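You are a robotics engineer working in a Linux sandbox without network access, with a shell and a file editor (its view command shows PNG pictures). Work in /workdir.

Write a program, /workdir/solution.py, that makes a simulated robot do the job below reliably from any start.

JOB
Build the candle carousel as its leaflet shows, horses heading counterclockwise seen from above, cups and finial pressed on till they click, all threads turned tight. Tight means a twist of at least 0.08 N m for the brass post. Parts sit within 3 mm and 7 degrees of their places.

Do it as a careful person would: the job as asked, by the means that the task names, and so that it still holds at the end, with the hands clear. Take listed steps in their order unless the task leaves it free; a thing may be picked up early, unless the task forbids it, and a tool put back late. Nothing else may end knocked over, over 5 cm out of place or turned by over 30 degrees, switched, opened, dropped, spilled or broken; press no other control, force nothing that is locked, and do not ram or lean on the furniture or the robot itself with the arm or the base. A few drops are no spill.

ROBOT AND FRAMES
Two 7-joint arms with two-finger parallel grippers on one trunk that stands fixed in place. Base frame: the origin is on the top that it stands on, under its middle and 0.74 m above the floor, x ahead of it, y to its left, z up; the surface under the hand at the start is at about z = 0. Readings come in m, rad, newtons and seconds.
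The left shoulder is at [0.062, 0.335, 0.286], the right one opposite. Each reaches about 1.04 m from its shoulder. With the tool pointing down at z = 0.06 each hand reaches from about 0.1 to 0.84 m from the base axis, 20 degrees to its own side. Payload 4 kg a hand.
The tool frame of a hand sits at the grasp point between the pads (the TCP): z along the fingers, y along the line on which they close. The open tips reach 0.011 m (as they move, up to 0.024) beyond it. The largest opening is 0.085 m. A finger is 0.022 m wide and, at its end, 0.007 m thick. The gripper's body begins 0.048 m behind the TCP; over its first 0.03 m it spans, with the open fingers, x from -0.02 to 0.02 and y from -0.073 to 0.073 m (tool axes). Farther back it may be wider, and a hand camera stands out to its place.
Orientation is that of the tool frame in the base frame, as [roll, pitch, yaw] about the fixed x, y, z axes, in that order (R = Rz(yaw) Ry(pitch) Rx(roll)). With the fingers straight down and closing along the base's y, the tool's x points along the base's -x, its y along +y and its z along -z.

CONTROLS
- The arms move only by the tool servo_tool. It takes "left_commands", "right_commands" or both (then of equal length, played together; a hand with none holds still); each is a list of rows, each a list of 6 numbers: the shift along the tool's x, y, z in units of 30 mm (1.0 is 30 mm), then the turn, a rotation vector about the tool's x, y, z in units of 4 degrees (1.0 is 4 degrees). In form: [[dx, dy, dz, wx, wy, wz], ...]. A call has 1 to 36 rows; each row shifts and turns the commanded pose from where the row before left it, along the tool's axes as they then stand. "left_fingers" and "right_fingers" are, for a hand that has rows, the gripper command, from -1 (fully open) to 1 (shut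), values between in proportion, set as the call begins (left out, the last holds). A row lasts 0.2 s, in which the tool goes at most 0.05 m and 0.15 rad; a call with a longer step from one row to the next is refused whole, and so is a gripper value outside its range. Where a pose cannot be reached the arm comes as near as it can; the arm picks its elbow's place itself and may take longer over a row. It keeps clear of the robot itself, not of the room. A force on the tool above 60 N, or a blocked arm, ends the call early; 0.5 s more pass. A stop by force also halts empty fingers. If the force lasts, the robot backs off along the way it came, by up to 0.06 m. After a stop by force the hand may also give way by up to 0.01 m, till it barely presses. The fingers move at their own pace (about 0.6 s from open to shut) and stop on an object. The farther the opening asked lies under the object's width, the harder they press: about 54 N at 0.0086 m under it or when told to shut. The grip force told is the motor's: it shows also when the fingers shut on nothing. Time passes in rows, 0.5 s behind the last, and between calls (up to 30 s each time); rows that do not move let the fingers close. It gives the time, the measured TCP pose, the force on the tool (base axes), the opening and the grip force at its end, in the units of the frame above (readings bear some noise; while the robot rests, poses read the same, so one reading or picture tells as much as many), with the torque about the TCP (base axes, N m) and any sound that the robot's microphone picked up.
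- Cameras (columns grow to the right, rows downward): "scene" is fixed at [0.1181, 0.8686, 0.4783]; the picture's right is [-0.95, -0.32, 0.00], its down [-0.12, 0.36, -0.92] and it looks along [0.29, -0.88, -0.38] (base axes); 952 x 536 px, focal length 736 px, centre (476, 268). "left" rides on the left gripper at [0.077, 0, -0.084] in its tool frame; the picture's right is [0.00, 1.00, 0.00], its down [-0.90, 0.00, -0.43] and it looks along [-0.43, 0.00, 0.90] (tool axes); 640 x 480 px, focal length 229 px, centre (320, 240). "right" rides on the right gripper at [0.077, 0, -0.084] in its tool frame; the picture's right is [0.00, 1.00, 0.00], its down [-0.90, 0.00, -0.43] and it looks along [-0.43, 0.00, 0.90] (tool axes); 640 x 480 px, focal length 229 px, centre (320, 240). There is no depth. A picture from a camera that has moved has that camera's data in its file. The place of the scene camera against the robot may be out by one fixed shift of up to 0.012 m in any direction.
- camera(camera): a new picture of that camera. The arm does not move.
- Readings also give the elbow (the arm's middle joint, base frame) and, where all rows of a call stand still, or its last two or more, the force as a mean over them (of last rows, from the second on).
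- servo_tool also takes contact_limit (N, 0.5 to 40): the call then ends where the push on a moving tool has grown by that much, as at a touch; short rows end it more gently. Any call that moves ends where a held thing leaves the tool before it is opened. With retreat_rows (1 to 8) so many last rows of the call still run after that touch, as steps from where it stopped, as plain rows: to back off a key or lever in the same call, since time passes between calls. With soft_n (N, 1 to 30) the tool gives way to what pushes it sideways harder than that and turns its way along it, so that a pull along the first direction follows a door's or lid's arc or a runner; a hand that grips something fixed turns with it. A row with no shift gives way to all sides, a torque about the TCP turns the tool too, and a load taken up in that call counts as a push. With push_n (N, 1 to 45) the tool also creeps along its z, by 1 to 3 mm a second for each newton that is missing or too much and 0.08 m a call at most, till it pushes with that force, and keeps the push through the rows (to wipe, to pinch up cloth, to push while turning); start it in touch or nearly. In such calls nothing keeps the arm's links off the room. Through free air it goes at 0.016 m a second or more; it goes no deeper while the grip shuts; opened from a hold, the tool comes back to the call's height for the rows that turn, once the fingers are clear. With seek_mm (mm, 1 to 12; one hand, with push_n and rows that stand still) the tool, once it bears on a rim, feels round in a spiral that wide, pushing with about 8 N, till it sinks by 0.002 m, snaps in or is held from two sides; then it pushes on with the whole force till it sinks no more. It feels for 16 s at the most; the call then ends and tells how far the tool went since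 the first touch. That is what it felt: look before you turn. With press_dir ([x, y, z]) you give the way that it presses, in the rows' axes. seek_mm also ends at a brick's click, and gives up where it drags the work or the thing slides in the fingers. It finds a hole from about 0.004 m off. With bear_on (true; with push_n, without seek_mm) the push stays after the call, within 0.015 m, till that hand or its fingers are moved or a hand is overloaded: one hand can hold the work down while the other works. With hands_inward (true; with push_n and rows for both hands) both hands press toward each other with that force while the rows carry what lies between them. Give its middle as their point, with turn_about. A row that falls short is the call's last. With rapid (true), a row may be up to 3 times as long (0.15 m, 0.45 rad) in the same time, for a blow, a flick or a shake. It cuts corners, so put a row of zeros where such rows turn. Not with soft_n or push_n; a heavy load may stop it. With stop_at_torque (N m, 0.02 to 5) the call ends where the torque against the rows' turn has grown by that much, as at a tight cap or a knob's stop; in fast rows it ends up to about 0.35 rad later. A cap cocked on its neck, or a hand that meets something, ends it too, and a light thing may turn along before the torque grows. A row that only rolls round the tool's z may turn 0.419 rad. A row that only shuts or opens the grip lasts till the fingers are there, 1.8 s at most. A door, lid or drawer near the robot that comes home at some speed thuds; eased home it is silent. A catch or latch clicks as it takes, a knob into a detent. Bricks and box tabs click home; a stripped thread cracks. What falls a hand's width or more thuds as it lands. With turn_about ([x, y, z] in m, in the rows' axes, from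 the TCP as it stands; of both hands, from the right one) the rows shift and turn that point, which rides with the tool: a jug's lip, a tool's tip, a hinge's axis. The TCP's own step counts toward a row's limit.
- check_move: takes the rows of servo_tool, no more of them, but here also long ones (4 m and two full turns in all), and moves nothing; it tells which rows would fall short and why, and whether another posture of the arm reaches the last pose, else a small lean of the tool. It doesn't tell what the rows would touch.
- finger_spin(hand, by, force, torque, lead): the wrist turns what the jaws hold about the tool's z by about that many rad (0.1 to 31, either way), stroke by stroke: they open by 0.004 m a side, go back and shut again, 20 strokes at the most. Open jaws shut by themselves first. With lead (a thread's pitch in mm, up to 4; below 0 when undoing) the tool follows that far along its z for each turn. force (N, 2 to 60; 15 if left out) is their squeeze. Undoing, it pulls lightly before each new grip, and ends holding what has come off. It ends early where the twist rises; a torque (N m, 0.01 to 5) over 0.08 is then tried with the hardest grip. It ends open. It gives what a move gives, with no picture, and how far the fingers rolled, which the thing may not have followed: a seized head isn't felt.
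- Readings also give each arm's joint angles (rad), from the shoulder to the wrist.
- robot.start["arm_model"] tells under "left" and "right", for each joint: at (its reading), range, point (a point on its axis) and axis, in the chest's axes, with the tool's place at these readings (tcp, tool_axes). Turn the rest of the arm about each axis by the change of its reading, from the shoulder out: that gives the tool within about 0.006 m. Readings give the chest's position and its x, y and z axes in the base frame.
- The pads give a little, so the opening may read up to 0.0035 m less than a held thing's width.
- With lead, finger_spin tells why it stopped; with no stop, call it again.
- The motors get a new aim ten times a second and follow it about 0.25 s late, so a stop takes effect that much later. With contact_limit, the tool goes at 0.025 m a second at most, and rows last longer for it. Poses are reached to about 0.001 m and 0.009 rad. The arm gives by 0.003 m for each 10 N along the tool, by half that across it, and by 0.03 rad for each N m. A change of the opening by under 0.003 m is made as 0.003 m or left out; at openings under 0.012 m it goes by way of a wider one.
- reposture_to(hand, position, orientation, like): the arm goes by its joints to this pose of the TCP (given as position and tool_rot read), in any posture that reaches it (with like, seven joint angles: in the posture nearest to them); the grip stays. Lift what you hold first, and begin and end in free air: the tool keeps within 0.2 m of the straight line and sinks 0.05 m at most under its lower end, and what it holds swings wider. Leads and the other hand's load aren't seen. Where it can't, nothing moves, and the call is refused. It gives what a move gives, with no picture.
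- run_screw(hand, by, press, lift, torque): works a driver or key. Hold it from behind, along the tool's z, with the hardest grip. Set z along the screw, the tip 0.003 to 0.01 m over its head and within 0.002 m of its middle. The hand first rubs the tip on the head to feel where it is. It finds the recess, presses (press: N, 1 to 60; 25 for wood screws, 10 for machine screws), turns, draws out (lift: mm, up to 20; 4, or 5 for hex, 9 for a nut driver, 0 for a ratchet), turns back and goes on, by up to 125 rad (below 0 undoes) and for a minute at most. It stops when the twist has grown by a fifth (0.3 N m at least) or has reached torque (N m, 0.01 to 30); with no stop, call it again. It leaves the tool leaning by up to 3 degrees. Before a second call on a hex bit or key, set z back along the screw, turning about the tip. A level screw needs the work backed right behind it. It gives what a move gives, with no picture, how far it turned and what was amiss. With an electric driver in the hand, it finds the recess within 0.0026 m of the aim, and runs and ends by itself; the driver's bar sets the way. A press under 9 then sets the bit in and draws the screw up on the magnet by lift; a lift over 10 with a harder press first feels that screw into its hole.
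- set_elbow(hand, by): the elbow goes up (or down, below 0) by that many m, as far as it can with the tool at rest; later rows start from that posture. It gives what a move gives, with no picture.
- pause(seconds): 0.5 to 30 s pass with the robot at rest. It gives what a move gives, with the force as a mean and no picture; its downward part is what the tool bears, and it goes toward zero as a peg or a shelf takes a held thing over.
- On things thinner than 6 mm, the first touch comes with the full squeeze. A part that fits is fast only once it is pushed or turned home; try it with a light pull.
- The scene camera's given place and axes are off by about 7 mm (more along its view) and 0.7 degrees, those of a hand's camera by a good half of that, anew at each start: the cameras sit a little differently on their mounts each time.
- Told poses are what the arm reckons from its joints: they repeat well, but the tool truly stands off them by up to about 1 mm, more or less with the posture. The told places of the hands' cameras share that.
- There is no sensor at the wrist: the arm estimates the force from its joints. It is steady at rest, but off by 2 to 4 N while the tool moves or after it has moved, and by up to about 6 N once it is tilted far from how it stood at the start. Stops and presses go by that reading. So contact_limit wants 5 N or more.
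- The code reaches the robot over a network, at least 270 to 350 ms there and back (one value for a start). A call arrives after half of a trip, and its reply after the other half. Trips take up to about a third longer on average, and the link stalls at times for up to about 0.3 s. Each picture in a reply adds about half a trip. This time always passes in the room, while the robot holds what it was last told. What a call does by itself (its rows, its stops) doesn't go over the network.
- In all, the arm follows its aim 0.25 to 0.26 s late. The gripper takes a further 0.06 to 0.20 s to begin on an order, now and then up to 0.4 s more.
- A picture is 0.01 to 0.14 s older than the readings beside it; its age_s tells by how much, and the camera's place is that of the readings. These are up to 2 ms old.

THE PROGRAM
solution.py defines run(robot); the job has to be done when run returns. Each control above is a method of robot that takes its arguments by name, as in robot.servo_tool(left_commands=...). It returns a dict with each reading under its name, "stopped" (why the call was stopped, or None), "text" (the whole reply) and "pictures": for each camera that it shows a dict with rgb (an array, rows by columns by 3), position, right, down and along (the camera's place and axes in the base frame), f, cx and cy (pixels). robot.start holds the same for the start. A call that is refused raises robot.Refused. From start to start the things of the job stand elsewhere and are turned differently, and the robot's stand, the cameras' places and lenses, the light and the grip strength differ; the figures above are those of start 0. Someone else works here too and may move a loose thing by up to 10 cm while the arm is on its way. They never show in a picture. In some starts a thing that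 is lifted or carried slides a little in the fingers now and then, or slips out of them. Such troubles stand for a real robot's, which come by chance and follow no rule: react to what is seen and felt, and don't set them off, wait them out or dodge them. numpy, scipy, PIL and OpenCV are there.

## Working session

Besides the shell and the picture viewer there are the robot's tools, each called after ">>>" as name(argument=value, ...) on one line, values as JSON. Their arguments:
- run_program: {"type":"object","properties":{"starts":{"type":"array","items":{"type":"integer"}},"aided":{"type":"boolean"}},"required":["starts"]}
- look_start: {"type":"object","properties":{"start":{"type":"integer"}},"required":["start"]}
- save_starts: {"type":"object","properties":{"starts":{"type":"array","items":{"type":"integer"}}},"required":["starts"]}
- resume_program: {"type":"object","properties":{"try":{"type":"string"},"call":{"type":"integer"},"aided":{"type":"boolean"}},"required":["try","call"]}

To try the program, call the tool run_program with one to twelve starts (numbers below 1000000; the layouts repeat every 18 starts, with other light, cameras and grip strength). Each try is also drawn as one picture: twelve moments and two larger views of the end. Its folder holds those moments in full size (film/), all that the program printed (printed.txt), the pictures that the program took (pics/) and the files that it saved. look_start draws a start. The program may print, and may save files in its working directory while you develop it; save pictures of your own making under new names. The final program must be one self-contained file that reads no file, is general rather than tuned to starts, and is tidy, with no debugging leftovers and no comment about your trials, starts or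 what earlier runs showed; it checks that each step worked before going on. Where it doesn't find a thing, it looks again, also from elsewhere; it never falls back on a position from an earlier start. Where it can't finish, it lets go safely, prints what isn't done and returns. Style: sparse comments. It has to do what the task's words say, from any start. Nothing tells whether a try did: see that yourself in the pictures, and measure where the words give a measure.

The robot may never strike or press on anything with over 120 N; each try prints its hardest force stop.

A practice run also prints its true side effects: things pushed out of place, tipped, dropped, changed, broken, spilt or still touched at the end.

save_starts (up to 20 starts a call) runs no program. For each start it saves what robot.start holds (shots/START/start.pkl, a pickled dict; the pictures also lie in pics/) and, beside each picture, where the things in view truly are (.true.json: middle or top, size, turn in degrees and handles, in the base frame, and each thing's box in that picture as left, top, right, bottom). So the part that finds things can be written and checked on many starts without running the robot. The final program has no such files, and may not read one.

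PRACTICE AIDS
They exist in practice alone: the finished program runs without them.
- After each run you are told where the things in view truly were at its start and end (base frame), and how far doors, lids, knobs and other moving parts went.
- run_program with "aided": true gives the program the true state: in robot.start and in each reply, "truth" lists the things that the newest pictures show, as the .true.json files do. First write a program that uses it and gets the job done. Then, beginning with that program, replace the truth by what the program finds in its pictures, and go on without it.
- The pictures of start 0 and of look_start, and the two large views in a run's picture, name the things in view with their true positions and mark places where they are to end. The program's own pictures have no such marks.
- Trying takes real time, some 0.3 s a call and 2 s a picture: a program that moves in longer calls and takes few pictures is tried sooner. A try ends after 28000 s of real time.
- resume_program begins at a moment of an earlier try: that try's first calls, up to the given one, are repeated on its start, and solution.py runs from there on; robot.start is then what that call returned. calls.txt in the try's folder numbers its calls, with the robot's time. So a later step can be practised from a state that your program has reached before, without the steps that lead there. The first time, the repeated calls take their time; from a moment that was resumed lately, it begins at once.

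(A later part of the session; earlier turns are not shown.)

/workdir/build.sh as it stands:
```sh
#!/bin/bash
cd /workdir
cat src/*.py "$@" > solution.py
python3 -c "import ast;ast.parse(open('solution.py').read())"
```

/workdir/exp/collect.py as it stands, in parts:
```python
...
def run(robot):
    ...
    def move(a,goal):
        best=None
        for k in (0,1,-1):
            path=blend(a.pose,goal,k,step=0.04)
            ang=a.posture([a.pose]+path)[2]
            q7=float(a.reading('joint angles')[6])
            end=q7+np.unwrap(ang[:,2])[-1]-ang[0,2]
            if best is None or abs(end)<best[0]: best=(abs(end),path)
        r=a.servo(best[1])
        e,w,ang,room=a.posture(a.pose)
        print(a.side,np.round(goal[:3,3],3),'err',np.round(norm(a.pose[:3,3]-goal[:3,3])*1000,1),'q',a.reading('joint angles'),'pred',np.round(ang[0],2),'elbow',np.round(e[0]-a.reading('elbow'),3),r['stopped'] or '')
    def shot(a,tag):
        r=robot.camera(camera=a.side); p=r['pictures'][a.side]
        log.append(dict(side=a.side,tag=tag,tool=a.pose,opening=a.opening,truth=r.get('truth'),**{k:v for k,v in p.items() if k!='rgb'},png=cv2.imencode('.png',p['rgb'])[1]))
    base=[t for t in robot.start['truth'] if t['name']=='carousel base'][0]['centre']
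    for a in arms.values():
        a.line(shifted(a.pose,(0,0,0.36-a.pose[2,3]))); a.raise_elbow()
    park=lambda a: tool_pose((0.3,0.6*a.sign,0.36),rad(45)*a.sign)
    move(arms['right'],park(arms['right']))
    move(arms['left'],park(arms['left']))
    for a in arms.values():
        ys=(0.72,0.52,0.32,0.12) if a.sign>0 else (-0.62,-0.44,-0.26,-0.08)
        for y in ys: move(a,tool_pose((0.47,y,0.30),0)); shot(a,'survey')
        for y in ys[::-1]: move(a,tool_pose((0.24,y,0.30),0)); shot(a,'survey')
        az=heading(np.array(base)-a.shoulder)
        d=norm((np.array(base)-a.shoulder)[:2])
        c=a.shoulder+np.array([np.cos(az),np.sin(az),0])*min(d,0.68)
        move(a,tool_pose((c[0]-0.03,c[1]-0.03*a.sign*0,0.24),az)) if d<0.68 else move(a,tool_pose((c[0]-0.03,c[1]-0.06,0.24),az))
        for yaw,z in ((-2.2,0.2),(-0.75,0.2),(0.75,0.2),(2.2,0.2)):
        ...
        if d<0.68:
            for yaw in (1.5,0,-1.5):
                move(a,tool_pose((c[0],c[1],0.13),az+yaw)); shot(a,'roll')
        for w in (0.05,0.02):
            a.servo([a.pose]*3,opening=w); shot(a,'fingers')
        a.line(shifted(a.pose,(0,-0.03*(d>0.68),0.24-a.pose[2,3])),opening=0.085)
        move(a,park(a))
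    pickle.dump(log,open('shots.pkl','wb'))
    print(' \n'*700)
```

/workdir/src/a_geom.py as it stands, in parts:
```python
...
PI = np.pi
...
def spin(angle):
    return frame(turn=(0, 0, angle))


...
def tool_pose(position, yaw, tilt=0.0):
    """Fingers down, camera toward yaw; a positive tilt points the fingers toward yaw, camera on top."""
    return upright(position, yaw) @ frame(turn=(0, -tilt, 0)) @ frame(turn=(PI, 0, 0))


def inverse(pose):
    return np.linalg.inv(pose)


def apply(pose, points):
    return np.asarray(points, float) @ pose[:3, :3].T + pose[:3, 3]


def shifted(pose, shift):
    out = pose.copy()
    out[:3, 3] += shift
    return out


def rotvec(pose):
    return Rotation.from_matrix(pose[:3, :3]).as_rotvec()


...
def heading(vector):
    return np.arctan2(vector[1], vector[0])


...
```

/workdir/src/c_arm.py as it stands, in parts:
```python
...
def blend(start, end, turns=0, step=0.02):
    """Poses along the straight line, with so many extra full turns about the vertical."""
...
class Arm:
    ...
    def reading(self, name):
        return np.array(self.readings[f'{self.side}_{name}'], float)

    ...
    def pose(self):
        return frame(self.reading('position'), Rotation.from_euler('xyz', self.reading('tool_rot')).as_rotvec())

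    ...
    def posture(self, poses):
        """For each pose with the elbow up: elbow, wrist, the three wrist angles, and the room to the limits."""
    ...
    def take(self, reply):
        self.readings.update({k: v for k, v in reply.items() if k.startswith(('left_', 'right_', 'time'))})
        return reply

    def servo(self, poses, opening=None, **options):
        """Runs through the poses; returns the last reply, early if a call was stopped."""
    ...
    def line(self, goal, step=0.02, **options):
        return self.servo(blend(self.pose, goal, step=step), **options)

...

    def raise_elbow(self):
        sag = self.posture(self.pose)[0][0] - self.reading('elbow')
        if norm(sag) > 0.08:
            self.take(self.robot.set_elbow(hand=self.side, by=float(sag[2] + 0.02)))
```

```bash
cd /workdir; head -22 runs/006_start0/printed.txt | cut -c1-200; python3 - <<'E'
import pickle
for s in range(18):
    d=pickle.load(open(f'shots/{s}/start.pkl','rb')); print(s,d['left_joint angles'],d['right_joint angles'])
E
```

```text
right [ 0.3  -0.6   0.36] err 207.1 q [-1.025  0.998 -2.173  1.592  0.899  2.053  3.056] pred [0.   1.45 2.05] elbow [-0.139  0.3    0.188] 
left [0.3  0.6  0.36] err 1.3 q [-0.412  0.115  0.503  1.578 -0.054  1.464  0.124] pred [0.   1.46 0.05] elbow [-0.013  0.011  0.001] 
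left [0.47 0.72 0.3 ] err 2.7 q [-0.611  0.646  0.323  0.979 -0.194  1.541  0.892] pred [-0.    1.53  0.77] elbow [-0.023  0.021  0.002] 
left [0.47 0.52 0.3 ] err 1.3 q [-0.239  0.354  0.281  1.457 -0.098  1.344  0.517] pred [0.   1.34 0.42] elbow [-0.011  0.02   0.001] 
left [0.47 0.32 0.3 ] err 1.5 q [ 0.136  0.253  0.152  1.587 -0.038  1.304  0.021] pred [ 0.    1.3  -0.02] elbow [ 0.     0.007 -0.   ] 
left [0.47 0.12 0.3 ] err 1.4 q [ 0.518  0.375  0.072  1.412 -0.031  1.36  -0.445] pred [-0.    1.36 -0.47] elbow [0.001 0.002 0.   ] 
left [0.24 0.12 0.3 ] err 1.1 q [ 0.738 -0.052 -0.106  1.937 -0.009  1.253 -0.841] pred [-0.    1.25 -0.85] elbow [-0.002 -0.001 -0.   ] 
left [0.24 0.32 0.3 ] err 0.4 q [ 0.56  -0.339  0.339  2.131  0.11   1.33  -0.264] pred [-0.    1.32 -0.05] elbow [-0.011 -0.072  0.004] 
left [0.24 0.52 0.3 ] err 1.9 q [ 0.588 -0.337  1.073  1.988  0.302  1.328  0.389] pred [-0.    1.27  0.82] elbow [ 0.079 -0.109  0.02 ] 
left [0.24 0.72 0.3 ] err 1.8 q [ 1.157 -0.588  1.785  1.548  0.583  1.471  0.599] pred [0.01 1.32 1.13] elbow [ 0.132 -0.103  0.049] 
left [ 0.303 -0.03   0.24 ] err 1.7 q [ 1.18   0.36   0.279  1.653 -0.105  1.141  0.051] pred [ 0.    1.14 -0.06] elbow [0.02  0.013 0.001] 
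left [ 0.333 -0.03   0.2  ] err 1.0 q [ 0.791  0.452 -0.188  1.649  0.096  1.049  2.11 ] pred [0.   1.05 2.19] elbow [-0.024 -0.017  0.002] 
left [ 0.333 -0.03   0.2  ] err 1.2 q [ 1.023  0.442  0.148  1.651 -0.075  1.058  0.824] pred [-0.    1.06  0.75] elbow [0.01  0.007 0.   ] 
left [ 0.333 -0.03   0.2  ] err 0.7 q [ 1.262  0.461  0.503  1.672 -0.246  1.068 -0.515] pred [ 0.    1.04 -0.75] elbow [0.044 0.038 0.006] 
left [ 0.333 -0.03   0.2  ] err 0.6 q [ 1.503  0.55   0.894  1.67  -0.457  1.148 -1.77 ] pred [ 0.    1.06 -2.21] elbow [0.085 0.079 0.024] 
left [ 0.333 -0.03   0.13 ] err 1.1 q [ 1.335  0.593  0.625  1.772 -0.426  0.915 -1.1  ] pred [-0.    0.85 -1.5 ] elbow [0.069 0.058 0.014] 
left [ 0.333 -0.03   0.13 ] err 0.6 q [ 1.068  0.539  0.216  1.759 -0.145  0.86   0.134] pred [ 0.    0.85 -0.  ] elbow [0.02  0.016 0.001] 
left [ 0.333 -0.03   0.13 ] err 1.3 q [ 0.806  0.543 -0.166  1.754  0.115  0.846  1.4  ] pred [0.   0.84 1.5 ] elbow [-0.025 -0.017  0.001] 
left [0.3  0.6  0.36] err 0.2 q [-0.154  0.133  0.808  1.581 -0.093  1.473  0.178] pred [0.   1.47 0.05] elbow [-0.026  0.021  0.002] 
right [ 0.47 -0.62  0.3 ] err 227.3 q [-1.025  1.    -2.175  1.597  0.899  2.051  3.06 ] pred [0.   1.45 2.04] elbow [-0.14   0.3    0.188] 
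right [ 0.47 -0.44  0.3 ] err 100.4 q [-1.023  1.002 -2.176  1.599  0.899  2.051  3.065] pred [0.   1.45 2.04] elbow [-0.141  0.3    0.188] 
right [ 0.47 -0.26  0.3 ] err 179.1 q [-1.023  1.005 -2.182  1.611  0.901  2.04   3.063] pred [0.01 1.43 2.03] elbow [-0.143  0.302  0.19 ] 
0 [0.435, 0.202, -0.288, 1.532, 0.058, 1.414, 2.416] [-0.852, 0.686, -1.58, 1.644, 0.688, 1.518, 2.37]
1 [0.106, 0.161, 0.496, 1.614, -0.079, 1.388, -2.744] [0.857, 0.415, 0.002, 1.292, 0.0, 1.435, 2.286]
2 [-0.169, 0.49, -0.668, 1.529, 0.314, 1.232, 2.595] [-0.482, 0.55, -1.178, 1.408, 0.504, 1.51, 2.47]
3 [-0.766, 0.557, -1.637, 1.677, 0.557, 1.513, 2.225] [0.183, 0.412, -0.525, 1.454, 0.209, 1.332, 2.419]
4 [-1.038, 0.452, 0.33, 1.499, -0.15, 1.215, -1.752] [0.888, 0.456, 0.016, 1.33, -0.007, 1.356, 2.267]
5 [0.482, 0.682, -0.216, 0.885, 0.136, 1.587, 2.492] [0.12, 0.339, 0.834, 1.398, -0.251, 1.51, -2.442]
6 [-0.236, 0.239, -0.716, 1.674, 0.162, 1.29, 2.63] [0.183, 0.628, -0.506, 1.264, 0.298, 1.323, 2.461]
7 [-0.195, 0.438, -0.625, 1.553, 0.265, 1.236, 2.67] [-0.538, 0.578, -1.216, 1.504, 0.543, 1.436, 2.443]
8 [-0.665, 0.487, -1.415, 1.742, 0.494, 1.346, 2.295] [0.005, 0.375, -0.644, 1.585, 0.232, 1.26, 2.454]
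9 [0.445, 0.237, -0.325, 1.454, 0.075, 1.463, 2.37] [-0.721, 0.648, -1.459, 1.567, 0.646, 1.506, 2.384]
10 [2.327, -0.942, 1.382, 1.777, 0.918, 1.599, 2.108] [0.143, 0.394, -0.567, 1.426, 0.213, 1.381, 2.428]
11 [-0.51, 0.515, -1.049, 1.595, 0.459, 1.3, 2.532] [-0.211, 0.302, -0.805, 1.583, 0.222, 1.349, 2.522]
12 [0.021, 0.232, 0.559, 1.515, -0.124, 1.431, -2.599] [0.866, 0.483, -0.024, 1.415, 0.012, 1.243, 2.25]
13 [-0.707, 0.504, -1.323, 1.454, 0.489, 1.557, 2.55] [-0.007, 0.374, -0.714, 1.436, 0.244, 1.422, 2.431]
14 [-0.049, 0.356, -0.658, 1.656, 0.23, 1.208, 2.484] [-0.093, 0.344, -0.759, 1.478, 0.237, 1.415, 2.468]
15 [-0.368, 0.456, -0.815, 1.604, 0.346, 1.234, 2.632] [-0.164, 0.333, -0.796, 1.571, 0.243, 1.339, 2.482]
16 [0.141, 0.419, -0.555, 1.525, 0.227, 1.262, 2.414] [-0.648, 0.562, -1.19, 1.491, 0.522, 1.44, 2.587]
17 [-0.321, 0.202, 0.396, 1.494, -0.079, 1.459, -2.423] [0.777, 0.374, -0.047, 1.424, 0.017, 1.344, 2.318]
```

```bash
cd /workdir
python3 - <<'E'
s=open('src/c_arm.py').read()
i=s.index('    def raise_elbow')
s=s[:i]+'''    def plain_joints(self, pose):
        """Joint angles with the elbow up, for an upright tool."""
        elbow, wrist, angles, _ = (v[0] for v in self.posture(pose))
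        azimuth = heading(wrist - self.shoulder)
        upper, fore = apply(spin(-azimuth), [elbow - self.shoulder, wrist - elbow])
        rise = np.arctan2(upper[0], upper[2])
        bend = np.arctan2(fore[0], fore[2]) - rise
        return np.array([-azimuth * self.sign, rise, 0, bend % (2 * PI), 0, angles[1], angles[2] * self.sign])

    def reposture(self, pose):
        orientation = Rotation.from_matrix(pose[:3, :3]).as_euler('xyz')
        self.take(self.robot.reposture_to(hand=self.side, position=pose[:3, 3].tolist(),
                                          orientation=orientation.tolist(), like=self.plain_joints(pose).tolist()))

'''
open('src/c_arm.py','w').write(s)
s=open('exp/collect.py').read()
s=s.replace("q7=float(a.reading('joint angles')[6])","q7=float(a.reading('joint angles')[6])*a.sign")
s=s.replace("; a.raise_elbow()","")
s=s.replace("""    move(arms['right'],park(arms['right']))
    move(arms['left'],park(arms['left']))
""","""    for a in (arms['right'],arms['left']):
        a.reposture(park(a)); print(a.reading('joint angles'),np.round(a.plain_joints(park(a)),2))
    if robot.start['left_position'][1]<0.089 and robot.start['left_position'][1]>0.088:
        a=arms['left']; g=tool_pose((0.35,0.4,0.3),0.3)
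        a.line(g,step=0.04)
        def e(): return np.round((a.pose[:3,3]-g[:3,3])*1000,1),np.round(np.degrees(rotvec(a.pose@inverse(g))),2)
        print('after move',e())
        for i in range(3): a.take(robot.servo_tool(left_commands=[[0]*6])); print('zero row',e())
        a.take(robot.pause(seconds=1)); print('pause',e())
        for i in range(4): a.line(g); print('correct',e())
        for i in range(6):
            g=shifted(g,(0.0005,0,0)); a.take(robot.servo_tool(left_commands=[[float(v) for v in np.r_[g[:3,:3].T@[0.0005,0,0]/0.03,0,0,0]]])); print('step',e())
        for i in range(4):
            g=shifted(g,(0,0.01*(-1)**i,-0.01)); a.servo(blend(a.pose,g,step=0.004)+[g]*2); print('slow',e())
""")
open('exp/collect.py','w').write(s)
E
./build.sh exp/collect.py
```

```text
(no output)
```

>>> run_program(starts=[0], aided=true)

```text
start 0: the program ran to its end; ended at 181 s after 97 calls; force stops 0; side effects: none; picture: runs/007_start0/film.png
truly, at the start (base frame, m): carousel base middle [0.333, -0.03, 0.016], turned -90.0 degrees; carousel turntable middle [0.392, 0.383, 0.067], turned -85.0 degrees; carousel horse middle [0.115, 0.107, 0.029], turned -131.0 degrees; carousel horse middle [0.259, 0.245, 0.029], turned 148.0 degrees; carousel horse middle [0.174, 0.248, 0.029], turned -86.0 degrees; striped canopy middle [0.387, 0.197, 0.021], turned 53.0 degrees; wooden fan middle [0.433, -0.255, 0.013], turned -80.0 degrees; short red candle middle [0.262, 0.138, 0.027], turned 148.0 degrees; short red candle middle [0.478, 0.018, 0.027], turned -32.0 degrees; short red candle middle [0.196, -0.068, 0.027], turned -175.0 degrees; short red candle middle [0.159, -0.06, 0.027], turned 72.0 degrees; brass post middle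 [0.502, 0.236, 0.086], turned 25.0 degrees; yellow finial middle [0.496, -0.045, 0.012], turned 75.0 degrees; candle cup middle [0.135, -0.005, 0.013], turned 162.0 degrees; candle cup middle [0.164, -0.183, 0.013], turned -58.0 degrees; candle cup middle [0.206, -0.272, 0.013], turned -134.0 degrees
truly, at the end (base frame, m): carousel base middle [0.333, -0.03, 0.016], turned -90.0 degrees; carousel turntable middle [0.392, 0.383, 0.067], turned -85.0 degrees; carousel horse middle [0.115, 0.107, 0.029], turned -131.0 degrees; carousel horse middle [0.259, 0.245, 0.029], turned 148.0 degrees; carousel horse middle [0.174, 0.248, 0.029], turned -86.0 degrees; striped canopy middle [0.387, 0.197, 0.021], turned 53.0 degrees; wooden fan middle [0.433, -0.255, 0.013], turned -80.0 degrees; short red candle middle [0.262, 0.138, 0.027], turned 148.0 degrees; short red candle middle [0.478, 0.018, 0.027], turned -32.0 degrees; short red candle middle [0.196, -0.068, 0.027], turned -175.0 degrees; short red candle middle [0.159, -0.06, 0.027], turned 72.0 degrees; brass post middle [0.502, 0.236, 0.086], turned 25.0 degrees; yellow finial middle [0.496, -0.045, 0.012], turned 75.0 degrees; candle cup middle [0.135, -0.005, 0.013], turned 162.0 degrees; candle cup middle [0.164, -0.183, 0.013], turned -58.0 degrees; candle cup middle [0.206, -0.272, 0.013], turned -134.0 degrees
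.346  0.173  1.805 -0.073  1.    -2.119] pred [0.01 1.   2.19] elbow [ 0.009 -0.009  0.001] 
right [ 0.333 -0.03   0.2  ] err 0.9 q [ 0.757  0.351 -0.103  1.803  0.047  0.991 -0.794] pred [-0.01  0.99  0.76] elbow [-0.013  0.011  0.001] 
right [ 0.333 -0.03   0.2  ] err 1.0 q [ 0.497  0.386 -0.445  1.794  0.188  1.005  0.565] pred [ 0.    0.99 -0.75] elbow [-0.044  0.036  0.005] 
right [ 0.333 -0.03   0.2  ] err 0.6 q [ 0.262  0.471 -0.812  1.785  0.394  1.052  1.82 ] pred [-0.01  0.99 -2.2 ] elbow [-0.088  0.065  0.019] 
right [ 0.333 -0.03   0.13 ] err 0.6 q [ 0.438  0.532 -0.555  1.885  0.365  0.836  1.147] pred [ 0.    0.79 -1.5 ] elbow [-0.068  0.054  0.013] 
right [ 0.333 -0.03   0.13 ] err 0.7 q [ 0.717  0.463 -0.155  1.909  0.099  0.773 -0.099] pred [0.   0.77 0.  ] elbow [-0.021  0.017  0.001] 
right [ 0.333 -0.03   0.13 ] err 0.5 q [ 0.997  0.456  0.232  1.922 -0.15   0.778 -1.342] pred [0.   0.77 1.49] elbow [ 0.018 -0.017  0.001] 
right [ 0.3  -0.6   0.36] err 3.5 q [ 0.175  0.202  1.26   1.583 -0.195  1.494  0.311] pred [-0.    1.47 -0.06] elbow [-0.059 -0.042  0.007]
```

```bash
cd /workdir; head -22 runs/007_start0/printed.txt | cut -c1-200; ls runs/007_start0; ls; du -sh runs/007_start0; df -h /workdir | tail -1
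```

```text
[-0.901  0.12  -0.061  1.56   0.007  1.464  0.054] [-0.84  0.12  0.    1.56  0.    1.46  0.06]
[-0.803  0.113  0.054  1.566 -0.007  1.461  0.075] [-0.84  0.12  0.    1.56  0.    1.46  0.06]
after move (array([0.9, 0.9, 0.2]), array([0.11, 0.33, 0.29]))
zero row (array([ 1.3, -0.2,  0.2]), array([0.11, 0.33, 0.29]))
zero row (array([1.2, 0. , 0.2]), array([0.11, 0.33, 0.29]))
zero row (array([1.2, 0. , 0.2]), array([0.11, 0.33, 0.29]))
pause (array([1.2, 0. , 0.2]), array([0.11, 0.33, 0.29]))
correct (array([ 0. , -0.2,  0.1]), array([-0.22, -0.37, -0.17]))
correct (array([-0.3,  0.2,  0.2]), array([0.11, 0.33, 0.34]))
correct (array([ 0.1, -0.7,  0.1]), array([ 0.25, -0.1 , -0.17]))
correct (array([-0.4,  0.8, -1. ]), array([-0.22, -0.37, -0.17]))
step (array([-0.8,  0.6, -1. ]), array([-0.22, -0.37, -0.17]))
step (array([-0.5,  0.9, -1.1]), array([-0.24, -0.31, -0.17]))
step (array([-1.1,  0.9, -1.1]), array([-0.22, -0.37, -0.17]))
step (array([-0.4,  1.2, -1.1]), array([-0.22, -0.37, -0.17]))
step (array([-0.9,  1.2, -1.1]), array([-0.22, -0.37, -0.17]))
step (array([-0.1,  0.5, -1. ]), array([-0.22, -0.37, -0.17]))
slow (array([-0.4,  0.5,  0.5]), array([0.15, 0.23, 0.29]))
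slow (array([0.4, 0. , 0.7]), array([-0.36,  0.07, -0.11]))
slow (array([-0.1, -0. , -0.6]), array([ 0.15,  0.22, -0.11]))
slow (array([-0.6, -0.1,  0.3]), array([ 0.28, -0.21, -0.06]))
left [0.47 0.72 0.3 ] err 0.8 q [-0.826  0.653 -0.134  0.963  0.075  1.536  0.709] pred [-0.01  1.54  0.76] elbow [ 0.014 -0.016  0.001] 
calls.txt
film
film.png
pics
printed.txt
shots.pkl
solution.py
build.sh
exp
lib0.py
montage.py
pics
runs
shots
solution.py
src
start0
v
37M	runs/007_start0
/dev/vda        252G  1.6G   80G   2% /
```

```bash
cd /workdir
python3 - <<'E'
s=open('exp/collect.py').read()
s=s.replace("import pickle\n","import pickle,builtins\nLOG=open('log.txt','w')\ndef print(*a): builtins.print(*a,file=LOG,flush=True)\n").replace("    print(' \\n'*700)\n","")
open('exp/collect.py','w').write(s)
E
./build.sh exp/collect.py
```

```text
(no output)
```

>>> run_program(starts=[1,2,3,4,5,6,7,8,9,10,11,12], aided=true)

```text
start 1: the program ran to its end; ended at 150 s after 78 calls; force stops 0; side effects: none; picture: runs/008_start1/film.png
truly, at the start (base frame, m): carousel base middle [0.333, 0.17, 0.016], turned -90.0 degrees; carousel turntable middle [0.31, 0.395, 0.067], turned -77.0 degrees; carousel horse middle [0.225, 0.528, 0.029], turned -10.0 degrees; carousel horse middle [0.309, 0.603, 0.029], turned 155.0 degrees; carousel horse middle [0.085, 0.25, 0.029], turned 172.0 degrees; striped canopy middle [0.459, 0.388, 0.021], turned -98.0 degrees; wooden fan middle [0.433, -0.055, 0.013], turned -80.0 degrees; short red candle middle [0.177, -0.124, 0.027], turned -155.0 degrees; short red candle middle [0.181, 0.002, 0.027], turned 85.0 degrees; short red candle middle [0.212, -0.079, 0.027], turned -65.0 degrees; brass post middle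 [0.426, 0.502, 0.086], turned -1.0 degrees; yellow finial middle [0.491, 0.283, 0.012], turned 38.0 degrees; candle cup middle [0.236, 0.023, 0.013], turned 121.0 degrees; candle cup middle [0.102, -0.078, 0.013], turned -82.0 degrees; candle cup middle [0.099, -0.186, 0.013], turned 174.0 degrees; candle block middle [0.296, -0.065, 0.008], turned -90.0 degrees
truly, at the end (base frame, m): carousel base middle [0.333, 0.17, 0.016], turned -90.0 degrees; carousel turntable middle [0.31, 0.395, 0.067], turned -77.0 degrees; carousel horse middle [0.225, 0.528, 0.029], turned -10.0 degrees; carousel horse middle [0.309, 0.603, 0.029], turned 155.0 degrees; carousel horse middle [0.085, 0.25, 0.029], turned 172.0 degrees; striped canopy middle [0.459, 0.388, 0.021], turned -98.0 degrees; wooden fan middle [0.433, -0.055, 0.013], turned -80.0 degrees; short red candle middle [0.177, -0.124, 0.027], turned -155.0 degrees; short red candle middle [0.181, 0.002, 0.027], turned 85.0 degrees; short red candle middle [0.212, -0.079, 0.027], turned -65.0 degrees; brass post middle [0.426, 0.502, 0.086], turned -1.0 degrees; yellow finial middle [0.491, 0.283, 0.012], turned 38.0 degrees; candle cup middle [0.236, 0.023, 0.013], turned 121.0 degrees; candle cup middle [0.102, -0.078, 0.013], turned -82.0 degrees; candle cup middle [0.074, 0.126, 0.013], turned 52.0 degrees; candle cup middle [0.099, -0.186, 0.013], turned 174.0 degrees

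start 2: the program ran to its end; ended at 152 s after 78 calls; force stops 0; side effects: none; picture: runs/008_start2/film.png
truly, at the start (base frame, m): carousel base middle [0.333, 0.07, 0.016], turned -90.0 degrees; carousel turntable middle [0.309, 0.297, 0.067], turned 74.0 degrees; carousel horse middle [0.185, 0.218, 0.029], turned -170.0 degrees; carousel horse middle [0.116, 0.247, 0.029], turned 75.0 degrees; carousel horse middle [0.306, 0.46, 0.029], turned -118.0 degrees; striped canopy middle [0.483, 0.25, 0.021], turned -90.0 degrees; wooden fan middle [0.433, -0.155, 0.013], turned -80.0 degrees; short red candle middle [0.19, 0.003, 0.027], turned -160.0 degrees; short red candle middle [0.204, -0.285, 0.027], turned -155.0 degrees; short red candle middle [0.194, -0.065, 0.027], turned 177.0 degrees; brass post middle [0.53, 0.394, 0.086], turned 17.0 degrees; yellow finial middle [0.492, 0.141, 0.012], turned -76.0 degrees; candle cup middle [0.102, 0.052, 0.013], turned -37.0 degrees; candle cup middle [0.218, -0.13, 0.013], turned -11.0 degrees; candle cup middle [0.069, -0.184, 0.013], turned 152.0 degrees; candle cup middle [0.135, -0.147, 0.013], turned -106.0 degrees
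truly, at the end (base frame, m): carousel base middle [0.333, 0.07, 0.016], turned -90.0 degrees; carousel turntable middle [0.309, 0.297, 0.067], turned 74.0 degrees; carousel horse middle [0.185, 0.218, 0.029], turned -170.0 degrees; carousel horse middle [0.116, 0.247, 0.029], turned 75.0 degrees; carousel horse middle [0.306, 0.46, 0.029], turned -118.0 degrees; striped canopy middle [0.483, 0.25, 0.021], turned -90.0 degrees; wooden fan middle [0.433, -0.155, 0.013], turned -80.0 degrees; short red candle middle [0.19, 0.003, 0.027], turned -160.0 degrees; short red candle middle [0.167, 0.107, 0.027], turned -87.0 degrees; short red candle middle [0.204, -0.285, 0.027], turned -155.0 degrees; short red candle middle [0.194, -0.065, 0.027], turned 177.0 degrees; brass post middle [0.53, 0.394, 0.086], turned 17.0 degrees; yellow finial middle [0.492, 0.141, 0.012], turned -76.0 degrees; candle cup middle [0.102, 0.052, 0.013], turned -37.0 degrees; candle cup middle [0.218, -0.13, 0.013], turned -11.0 degrees; candle cup middle [0.069, -0.184, 0.013], turned 152.0 degrees

start 3: the program ran to its end; ended at 151 s after 78 calls; force stops 0; side effects: none; picture: runs/008_start3/film.png
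truly, at the start (base frame, m): carousel base middle [0.333, 0.07, 0.016], turned -90.0 degrees; carousel turntable middle [0.313, 0.304, 0.067], turned 85.0 degrees; carousel horse middle [0.357, 0.415, 0.029], turned 130.0 degrees; carousel horse middle [0.505, 0.389, 0.029], turned -43.0 degrees; carousel horse middle [0.251, 0.449, 0.029], turned -75.0 degrees; striped canopy middle [0.451, 0.267, 0.021], turned 1.0 degrees; wooden fan middle [0.433, -0.155, 0.013], turned -80.0 degrees; short red candle middle [0.089, 0.007, 0.027], turned -168.0 degrees; short red candle middle [0.198, -0.059, 0.027], turned 14.0 degrees; short red candle middle [0.23, -0.101, 0.027], turned -21.0 degrees; short red candle middle [0.072, -0.134, 0.027], turned 46.0 degrees; brass post middle [0.449, 0.365, 0.086], turned 0.0 degrees; yellow finial middle [0.486, 0.134, 0.012], turned -28.0 degrees; candle cup middle [0.129, 0.083, 0.013], turned 35.0 degrees; candle cup middle [0.482, 0.004, 0.013], turned 177.0 degrees; candle cup middle [0.122, -0.194, 0.013], turned -79.0 degrees
truly, at the end (base frame, m): carousel base middle [0.333, 0.07, 0.016], turned -90.0 degrees; carousel turntable middle [0.313, 0.304, 0.067], turned 85.0 degrees; carousel horse middle [0.357, 0.415, 0.029], turned 130.0 degrees; carousel horse middle [0.505, 0.389, 0.029], turned -43.0 degrees; carousel horse middle [0.251, 0.449, 0.029], turned -75.0 degrees; striped canopy middle [0.451, 0.267, 0.021], turned 1.0 degrees; wooden fan middle [0.433, -0.155, 0.013], turned -80.0 degrees; short red candle middle [0.089, 0.007, 0.027], turned -168.0 degrees; short red candle middle [0.198, -0.059, 0.027], turned 14.0 degrees; short red candle middle [0.23, -0.101, 0.027], turned -21.0 degrees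; short red candle middle [0.072, -0.134, 0.027], turned 46.0 degrees; brass post middle [0.449, 0.365, 0.086], turned 0.0 degrees; yellow finial middle [0.486, 0.134, 0.012], turned -28.0 degrees; candle cup middle [0.129, 0.083, 0.013], turned 35.0 degrees; candle cup middle [0.482, 0.004, 0.013], turned 177.0 degrees; candle cup middle [0.122, -0.194, 0.013], turned -79.0 degrees

start 4: the program ran to its end; ended at 141 s after 72 calls; force stops 0; side effects: none; picture: runs/008_start4/film.png
truly, at the start (base frame, m): carousel base middle [0.333, 0.37, 0.016], turned -90.0 degrees; carousel turntable middle [0.151, 0.568, 0.067], turned -57.0 degrees; carousel horse middle [0.344, 0.795, 0.029], turned 157.0 degrees; carousel horse middle [0.645, 0.704, 0.029], turned -170.0 degrees; carousel horse middle [0.279, 0.709, 0.029], turned 25.0 degrees; striped canopy middle [0.483, 0.55, 0.021], turned -90.0 degrees; wooden fan middle [0.433, 0.145, 0.013], turned -80.0 degrees; short red candle middle [0.117, 0.407, 0.027], turned 5.0 degrees; short red candle middle [0.152, 0.314, 0.027], turned 46.0 degrees; short red candle middle [0.222, 0.223, 0.027], turned 81.0 degrees; short red candle middle [0.246, 0.036, 0.027], turned -174.0 degrees; brass post middle [0.504, 0.67, 0.086], turned 5.0 degrees; yellow finial middle [0.426, 0.65, 0.012], turned 33.0 degrees; candle cup middle [0.135, 0.181, 0.013], turned 21.0 degrees; candle cup middle [0.217, 0.094, 0.013], turned 129.0 degrees; candle cup middle [0.158, 0.26, 0.013], turned 173.0 degrees
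truly, at the end (base frame, m): carousel base middle [0.333, 0.37, 0.016], turned -90.0 degrees; carousel turntable middle [0.151, 0.568, 0.067], turned -57.0 degrees; carousel horse middle [0.344, 0.795, 0.029], turned 157.0 degrees; carousel horse middle [0.645, 0.704, 0.029], turned -170.0 degrees; carousel horse middle [0.279, 0.709, 0.029], turned 25.0 degrees; striped canopy middle [0.483, 0.55, 0.021], turned -90.0 degrees; wooden fan middle [0.433, 0.145, 0.013], turned -80.0 degrees; short red candle middle [0.117, 0.407, 0.027], turned 5.0 degrees; short red candle middle [0.152, 0.314, 0.027], turned 46.0 degrees; short red candle middle [0.222, 0.223, 0.027], turned 81.0 degrees; short red candle middle [0.246, 0.036, 0.027], turned -174.0 degrees; brass post middle [0.504, 0.67, 0.086], turned 5.0 degrees; yellow finial middle [0.426, 0.65, 0.012], turned 33.0 degrees; candle cup middle [0.135, 0.181, 0.013], turned 21.0 degrees; candle cup middle [0.217, 0.094, 0.013], turned 129.0 degrees; candle cup middle [0.158, 0.26, 0.013], turned 173.0 degrees

start 5: the program ran to its end; ended at 151 s after 78 calls; force stops 0; side effects: none; picture: runs/008_start5/film.png
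truly, at the start (base frame, m): carousel base middle [0.335, -0.142, 0.016], turned -89.0 degrees; carousel turntable middle [0.24, 0.066, 0.067], turned -92.0 degrees; carousel horse middle [0.369, 0.287, 0.029], turned 93.0 degrees; carousel horse middle [0.525, 0.234, 0.029], turned -67.0 degrees; striped canopy middle [0.483, 0.05, 0.021], turned -90.0 degrees; wooden fan middle [0.447, -0.349, 0.013], turned -90.0 degrees; short red candle middle [0.187, -0.536, 0.027], turned 112.0 degrees; short red candle middle [0.204, -0.447, 0.027], turned -75.0 degrees; short red candle middle [0.36, -0.488, 0.027], turned 99.0 degrees; brass post middle [0.446, 0.207, 0.086], turned 7.0 degrees; yellow finial middle [0.351, 0.079, 0.012], turned 156.0 degrees; candle cup middle [0.17, -0.316, 0.013], turned 92.0 degrees; candle cup middle [0.136, -0.245, 0.013], turned -91.0 degrees; candle cup middle [0.155, -0.188, 0.013], turned 31.0 degrees; carousel leaflet middle [0.648, -0.126, 0.133], turned -91.0 degrees; steel tower middle [0.443, -0.645, 0.066], turned -90.0 degrees
truly, at the end (base frame, m): carousel base middle [0.335, -0.142, 0.016], turned -89.0 degrees; carousel turntable middle [0.24, 0.066, 0.067], turned -92.0 degrees; carousel horse middle [0.369, 0.287, 0.029], turned 93.0 degrees; carousel horse middle [0.525, 0.234, 0.029], turned -67.0 degrees; striped canopy middle [0.483, 0.05, 0.021], turned -90.0 degrees; wooden fan middle [0.447, -0.349, 0.013], turned -90.0 degrees; short red candle middle [0.183, -0.063, 0.027], turned 134.0 degrees; short red candle middle [0.187, -0.536, 0.027], turned 112.0 degrees; short red candle middle [0.204, -0.447, 0.027], turned -75.0 degrees; short red candle middle [0.36, -0.488, 0.027], turned 99.0 degrees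; brass post middle [0.446, 0.207, 0.086], turned 7.0 degrees; yellow finial middle [0.351, 0.079, 0.012], turned 156.0 degrees; candle cup middle [0.066, -0.167, 0.013], turned 116.0 degrees; candle cup middle [0.17, -0.316, 0.013], turned 92.0 degrees; candle cup middle [0.136, -0.245, 0.013], turned -91.0 degrees; candle cup middle [0.155, -0.188, 0.013], turned 31.0 degrees

start 6: the program ran to its end; ended at 151 s after 78 calls; force stops 0; side effects: none; picture: runs/008_start6/film.png
truly, at the start (base frame, m): carousel base middle [0.333, 0.17, 0.016], turned -90.0 degrees; carousel turntable middle [0.237, 0.51, 0.067], turned -166.0 degrees; carousel horse middle [0.296, 0.322, 0.029], turned 135.0 degrees; carousel horse middle [0.34, 0.454, 0.029], turned -68.0 degrees; striped canopy middle [0.455, 0.355, 0.021], turned -94.0 degrees; wooden fan middle [0.433, -0.055, 0.013], turned -80.0 degrees; short red candle middle [0.199, 0.087, 0.027], turned -144.0 degrees; short red candle middle [0.223, -0.077, 0.027], turned -24.0 degrees; short red candle middle [0.023, -0.163, 0.027], turned -126.0 degrees; short red candle middle [0.346, -0.189, 0.027], turned -87.0 degrees; brass post middle [0.458, 0.497, 0.086], turned 28.0 degrees; yellow finial middle [0.501, 0.164, 0.012], turned 139.0 degrees; candle cup middle [0.217, 0.317, 0.013], turned -172.0 degrees; candle cup middle [0.123, -0.003, 0.013], turned 125.0 degrees; candle cup middle [0.194, -0.158, 0.013], turned -143.0 degrees; large tier middle [0.483, -0.233, 0.017], turned -90.0 degrees
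truly, at the end (base frame, m): carousel base middle [0.333, 0.17, 0.016], turned -90.0 degrees; carousel turntable middle [0.237, 0.51, 0.067], turned -166.0 degrees; carousel horse middle [0.296, 0.322, 0.029], turned 135.0 degrees; carousel horse middle [0.101, 0.245, 0.029], turned -170.0 degrees; carousel horse middle [0.34, 0.454, 0.029], turned -68.0 degrees; striped canopy middle [0.455, 0.355, 0.021], turned -94.0 degrees; wooden fan middle [0.433, -0.055, 0.013], turned -80.0 degrees; short red candle middle [0.199, 0.087, 0.027], turned -144.0 degrees; short red candle middle [0.223, -0.077, 0.027], turned -24.0 degrees; short red candle middle [0.023, -0.163, 0.027], turned -126.0 degrees; short red candle middle [0.346, -0.189, 0.027], turned -87.0 degrees; brass post middle [0.458, 0.497, 0.086], turned 28.0 degrees; yellow finial middle [0.501, 0.164, 0.012], turned 139.0 degrees; candle cup middle [0.217, 0.317, 0.013], turned -172.0 degrees; candle cup middle [0.123, -0.003, 0.013], turned 125.0 degrees; candle cup middle [0.189, -0.249, 0.013], turned -27.0 degrees

start 7: the program ran to its end; ended at 150 s after 78 calls; force stops 0; side effects: none; picture: runs/008_start7/film.png
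truly, at the start (base frame, m): carousel base middle [0.333, 0.07, 0.016], turned -90.0 degrees; carousel turntable middle [0.286, 0.382, 0.067], turned 123.0 degrees; carousel horse middle [0.195, 0.507, 0.029], turned 119.0 degrees; carousel horse middle [0.251, 0.226, 0.029], turned -66.0 degrees; carousel horse middle [0.404, 0.452, 0.029], turned -72.0 degrees; striped canopy middle [0.457, 0.27, 0.021], turned -107.0 degrees; wooden fan middle [0.433, -0.155, 0.013], turned -80.0 degrees; short red candle middle [0.157, -0.338, 0.027], turned 77.0 degrees; short red candle middle [0.143, -0.005, 0.027], turned -12.0 degrees; short red candle middle [0.243, -0.209, 0.027], turned -62.0 degrees; short red candle middle [0.202, -0.005, 0.027], turned 102.0 degrees; brass post middle [0.464, 0.394, 0.086], turned -3.0 degrees; yellow finial middle [0.488, -0.003, 0.012], turned 106.0 degrees; candle cup middle [0.137, 0.104, 0.013], turned -10.0 degrees; candle cup middle [0.183, -0.133, 0.013], turned 137.0 degrees; candle cup middle [0.122, -0.081, 0.013], turned -180.0 degrees
truly, at the end (base frame, m): carousel base middle [0.333, 0.07, 0.016], turned -90.0 degrees; carousel turntable middle [0.286, 0.382, 0.067], turned 123.0 degrees; carousel horse middle [0.195, 0.507, 0.029], turned 119.0 degrees; carousel horse middle [0.251, 0.226, 0.029], turned -66.0 degrees; carousel horse middle [0.404, 0.452, 0.029], turned -72.0 degrees; striped canopy middle [0.457, 0.27, 0.021], turned -107.0 degrees; wooden fan middle [0.433, -0.155, 0.013], turned -80.0 degrees; short red candle middle [0.157, -0.338, 0.027], turned 77.0 degrees; short red candle middle [0.143, -0.005, 0.027], turned -12.0 degrees; short red candle middle [0.243, -0.209, 0.027], turned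 -62.0 degrees; short red candle middle [0.202, -0.005, 0.027], turned 102.0 degrees; brass post middle [0.464, 0.394, 0.086], turned -3.0 degrees; yellow finial middle [0.488, -0.003, 0.012], turned 106.0 degrees; candle cup middle [0.137, 0.104, 0.013], turned -10.0 degrees; candle cup middle [0.183, -0.133, 0.013], turned 137.0 degrees; candle cup middle [0.122, -0.081, 0.013], turned -180.0 degrees

start 8: the program ran to its end; ended at 157 s after 78 calls; force stops 0; side effects: none; picture: runs/008_start8/film.png
truly, at the start (base frame, m): carousel base middle [0.333, 0.07, 0.016], turned -90.0 degrees; carousel turntable middle [0.293, 0.27, 0.067], turned -65.0 degrees; carousel horse middle [0.235, 0.411, 0.029], turned -170.0 degrees; carousel horse middle [0.154, 0.176, 0.029], turned -126.0 degrees; carousel horse middle [0.177, 0.384, 0.029], turned 120.0 degrees; striped canopy middle [0.483, 0.25, 0.021], turned -90.0 degrees; wooden fan middle [0.433, -0.155, 0.013], turned -80.0 degrees; short red candle middle [0.181, -0.141, 0.027], turned -158.0 degrees; short red candle middle [0.091, -0.161, 0.027], turned -149.0 degrees; short red candle middle [0.093, -0.103, 0.027], turned 139.0 degrees; short red candle middle [0.122, 0.021, 0.027], turned -138.0 degrees; brass post middle [0.428, 0.423, 0.086], turned 27.0 degrees; yellow finial middle [0.399, 0.232, 0.012], turned 97.0 degrees; candle cup middle [0.489, 0.083, 0.013], turned -159.0 degrees; candle cup middle [0.093, 0.089, 0.013], turned -97.0 degrees; candle cup middle [0.235, -0.107, 0.013], turned 167.0 degrees
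truly, at the end (base frame, m): carousel base middle [0.333, 0.07, 0.016], turned -90.0 degrees; carousel turntable middle [0.293, 0.27, 0.067], turned -65.0 degrees; carousel horse middle [0.235, 0.411, 0.029], turned -170.0 degrees; carousel horse middle [0.154, 0.176, 0.029], turned -126.0 degrees; carousel horse middle [0.177, 0.384, 0.029], turned 120.0 degrees; striped canopy middle [0.483, 0.25, 0.021], turned -90.0 degrees; wooden fan middle [0.433, -0.155, 0.013], turned -80.0 degrees; short red candle middle [0.181, -0.141, 0.027], turned -158.0 degrees; short red candle middle [0.091, -0.161, 0.027], turned -149.0 degrees; short red candle middle [0.093, -0.103, 0.027], turned 139.0 degrees; short red candle middle [0.122, 0.021, 0.027], turned -138.0 degrees; brass post middle [0.428, 0.423, 0.086], turned 27.0 degrees; yellow finial middle [0.399, 0.232, 0.012], turned 97.0 degrees; candle cup middle [0.489, 0.083, 0.013], turned -159.0 degrees; candle cup middle [0.093, 0.089, 0.013], turned -97.0 degrees; candle cup middle [0.235, -0.107, 0.013], turned 167.0 degrees

start 9: the program ran to its end; ended at 155 s after 78 calls; force stops 0; side effects: none; picture: runs/008_start9/film.png
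truly, at the start (base frame, m): carousel base middle [0.333, -0.03, 0.016], turned -90.0 degrees; carousel turntable middle [0.264, 0.389, 0.067], turned 151.0 degrees; carousel horse middle [0.337, 0.247, 0.029], turned -58.0 degrees; carousel horse middle [0.21, 0.168, 0.029], turned 103.0 degrees; carousel horse middle [0.091, 0.027, 0.029], turned -69.0 degrees; striped canopy middle [0.447, 0.163, 0.021], turned -88.0 degrees; wooden fan middle [0.419, -0.261, 0.013], turned 2.0 degrees; short red candle middle [0.242, 0.112, 0.027], turned -98.0 degrees; short red candle middle [0.209, -0.354, 0.027], turned -114.0 degrees; short red candle middle [0.126, -0.11, 0.027], turned 155.0 degrees; short red candle middle [0.172, -0.475, 0.027], turned 41.0 degrees; brass post middle [0.406, 0.348, 0.086], turned -28.0 degrees; yellow finial middle [0.499, -0.05, 0.012], turned 157.0 degrees; candle cup middle [0.186, -0.085, 0.013], turned -60.0 degrees; candle cup middle [0.163, 0.003, 0.013], turned -6.0 degrees; candle cup middle [0.077, -0.061, 0.013], turned 64.0 degrees
truly, at the end (base frame, m): carousel base middle [0.333, -0.03, 0.016], turned -90.0 degrees; carousel turntable middle [0.264, 0.389, 0.067], turned 151.0 degrees; carousel horse middle [0.337, 0.247, 0.029], turned -58.0 degrees; carousel horse middle [0.21, 0.168, 0.029], turned 103.0 degrees; carousel horse middle [0.091, 0.027, 0.029], turned -69.0 degrees; striped canopy middle [0.447, 0.163, 0.021], turned -88.0 degrees; wooden fan middle [0.419, -0.261, 0.013], turned 2.0 degrees; short red candle middle [0.242, 0.112, 0.027], turned -98.0 degrees; short red candle middle [0.209, -0.354, 0.027], turned -114.0 degrees; short red candle middle [0.126, -0.11, 0.027], turned 155.0 degrees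; short red candle middle [0.172, -0.475, 0.027], turned 41.0 degrees; brass post middle [0.406, 0.348, 0.086], turned -28.0 degrees; yellow finial middle [0.499, -0.05, 0.012], turned 157.0 degrees; candle cup middle [0.186, -0.085, 0.013], turned -60.0 degrees; candle cup middle [0.163, 0.003, 0.013], turned -6.0 degrees; candle cup middle [0.077, -0.061, 0.013], turned 64.0 degrees

start 10: the program ran to its end; ended at 149 s after 78 calls; force stops 0; side effects: none; picture: runs/008_start10/film.png
truly, at the start (base frame, m): carousel base middle [0.321, 0.066, 0.016], turned -90.0 degrees; carousel turntable middle [0.249, 0.292, 0.067], turned 122.0 degrees; carousel horse middle [0.162, 0.151, 0.029], turned -125.0 degrees; carousel horse middle [0.317, 0.444, 0.029], turned 81.0 degrees; carousel horse middle [0.563, 0.402, 0.029], turned -162.0 degrees; striped canopy middle [0.483, 0.25, 0.021], turned -90.0 degrees; wooden fan middle [0.433, -0.155, 0.013], turned -80.0 degrees; short red candle middle [0.183, 0.006, 0.027], turned 155.0 degrees; short red candle middle [0.513, 0.068, 0.027], turned -107.0 degrees; short red candle middle [0.109, -0.191, 0.027], turned 175.0 degrees; short red candle middle [0.13, 0.03, 0.027], turned 103.0 degrees; brass post middle [0.503, 0.367, 0.086], turned 5.0 degrees; yellow finial middle [0.414, 0.369, 0.012], turned 11.0 degrees; candle cup middle [0.108, -0.049, 0.013], turned -144.0 degrees; candle cup middle [0.229, -0.124, 0.013], turned -124.0 degrees; candle cup middle [0.189, -0.27, 0.013], turned -46.0 degrees
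truly, at the end (base frame, m): carousel base middle [0.321, 0.066, 0.016], turned -90.0 degrees; carousel turntable middle [0.249, 0.292, 0.067], turned 122.0 degrees; carousel horse middle [0.162, 0.151, 0.029], turned -125.0 degrees; carousel horse middle [0.317, 0.444, 0.029], turned 81.0 degrees; carousel horse middle [0.563, 0.402, 0.029], turned -162.0 degrees; striped canopy middle [0.483, 0.25, 0.021], turned -90.0 degrees; wooden fan middle [0.433, -0.155, 0.013], turned -80.0 degrees; short red candle middle [0.183, 0.006, 0.027], turned 155.0 degrees; short red candle middle [0.513, 0.068, 0.027], turned -107.0 degrees; short red candle middle [0.109, -0.191, 0.027], turned 175.0 degrees; short red candle middle [0.13, 0.03, 0.027], turned 103.0 degrees; brass post middle [0.503, 0.367, 0.086], turned 5.0 degrees; yellow finial middle [0.414, 0.369, 0.012], turned 11.0 degrees; candle cup middle [0.108, -0.049, 0.013], turned -144.0 degrees; candle cup middle [0.229, -0.124, 0.013], turned -124.0 degrees; candle cup middle [0.189, -0.27, 0.013], turned -46.0 degrees

start 11: the program ran to its end; ended at 155 s after 78 calls; force stops 0; side effects: none; picture: runs/008_start11/film.png
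truly, at the start (base frame, m): carousel base middle [0.357, -0.033, 0.016], turned 91.0 degrees; carousel turntable middle [0.285, 0.188, 0.067], turned -44.0 degrees; carousel horse middle [0.52, 0.277, 0.029], turned 7.0 degrees; carousel horse middle [0.301, 0.341, 0.029], turned -169.0 degrees; carousel horse middle [0.084, 0.052, 0.029], turned 132.0 degrees; striped canopy middle [0.474, 0.151, 0.021], turned -88.0 degrees; wooden fan middle [0.416, -0.257, 0.013], turned -83.0 degrees; short red candle middle [0.116, -0.029, 0.027], turned 125.0 degrees; short red candle middle [0.19, -0.135, 0.027], turned 106.0 degrees; short red candle middle [0.227, -0.159, 0.027], turned 176.0 degrees; short red candle middle [0.188, -0.269, 0.027], turned -10.0 degrees; brass post middle [0.425, 0.332, 0.086], turned 5.0 degrees; yellow finial middle [0.41, 0.251, 0.012], turned -12.0 degrees; candle cup middle [0.105, -0.242, 0.013], turned 37.0 degrees; candle cup middle [0.176, -0.364, 0.013], turned 21.0 degrees; carousel leaflet middle [0.642, 0.0, 0.133], turned -90.0 degrees
truly, at the end (base frame, m): carousel base middle [0.357, -0.033, 0.016], turned 91.0 degrees; carousel turntable middle [0.285, 0.188, 0.067], turned -44.0 degrees; carousel horse middle [0.52, 0.277, 0.029], turned 7.0 degrees; carousel horse middle [0.301, 0.341, 0.029], turned -169.0 degrees; carousel horse middle [0.084, 0.052, 0.029], turned 132.0 degrees; striped canopy middle [0.474, 0.151, 0.021], turned -88.0 degrees; wooden fan middle [0.416, -0.257, 0.013], turned -83.0 degrees; short red candle middle [0.116, -0.029, 0.027], turned 125.0 degrees; short red candle middle [0.19, -0.135, 0.027], turned 106.0 degrees; short red candle middle [0.188, -0.269, 0.027], turned -10.0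 degrees; brass post middle [0.425, 0.332, 0.086], turned 5.0 degrees; yellow finial middle [0.41, 0.251, 0.012], turned -12.0 degrees; candle cup middle [0.083, -0.174, 0.013], turned 106.0 degrees; candle cup middle [0.105, -0.242, 0.013], turned 37.0 degrees; candle cup middle [0.142, 0.029, 0.013], turned -77.0 degrees; candle cup middle [0.176, -0.364, 0.013], turned 21.0 degrees

start 12: the program ran to its end; ended at 157 s after 78 calls; force stops 0; side effects: none; picture: runs/008_start12/film.png
truly, at the start (base frame, m): carousel base middle [0.333, 0.27, 0.016], turned -90.0 degrees; carousel turntable middle [0.337, 0.482, 0.067], turned 179.0 degrees; carousel horse middle [0.287, 0.583, 0.029], turned -54.0 degrees; carousel horse middle [0.391, 0.612, 0.029], turned -103.0 degrees; carousel horse middle [0.503, 0.28, 0.029], turned -90.0 degrees; striped canopy middle [0.483, 0.45, 0.021], turned -90.0 degrees; wooden fan middle [0.433, 0.045, 0.013], turned -80.0 degrees; short red candle middle [0.5, 0.213, 0.027], turned -76.0 degrees; short red candle middle [0.106, 0.139, 0.027], turned 5.0 degrees; short red candle middle [0.225, 0.108, 0.027], turned -20.0 degrees; short red candle middle [0.093, 0.247, 0.027], turned 50.0 degrees; brass post middle [0.53, 0.564, 0.086], turned -12.0 degrees; yellow finial middle [0.464, 0.587, 0.012], turned 5.0 degrees; candle cup middle [0.187, 0.352, 0.013], turned -50.0 degrees; candle cup middle [0.06, 0.16, 0.013], turned -102.0 degrees; candle cup middle [0.186, 0.23, 0.013], turned 7.0 degrees
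truly, at the end (base frame, m): carousel base middle [0.333, 0.27, 0.016], turned -90.0 degrees; carousel turntable middle [0.337, 0.482, 0.067], turned 179.0 degrees; carousel horse middle [0.287, 0.583, 0.029], turned -54.0 degrees; carousel horse middle [0.503, 0.28, 0.029], turned -90.0 degrees; striped canopy middle [0.483, 0.45, 0.021], turned -90.0 degrees; wooden fan middle [0.433, 0.045, 0.013], turned -80.0 degrees; short red candle middle [0.5, 0.213, 0.027], turned -76.0 degrees; short red candle middle [0.106, 0.139, 0.027], turned 5.0 degrees; short red candle middle [0.225, 0.108, 0.027], turned -20.0 degrees; short red candle middle [0.093, 0.247, 0.027], turned 50.0 degrees; brass post middle [0.53, 0.564, 0.086], turned -12.0 degrees; yellow finial middle [0.464, 0.587, 0.012], turned 5.0 degrees; candle cup middle [0.187, 0.352, 0.013], turned -50.0 degrees; candle cup middle [0.06, 0.16, 0.013], turned -102.0 degrees; candle cup middle [0.186, 0.23, 0.013], turned 7.0 degrees; candle cup middle [0.096, 0.004, 0.013], turned 177.0 degrees
```

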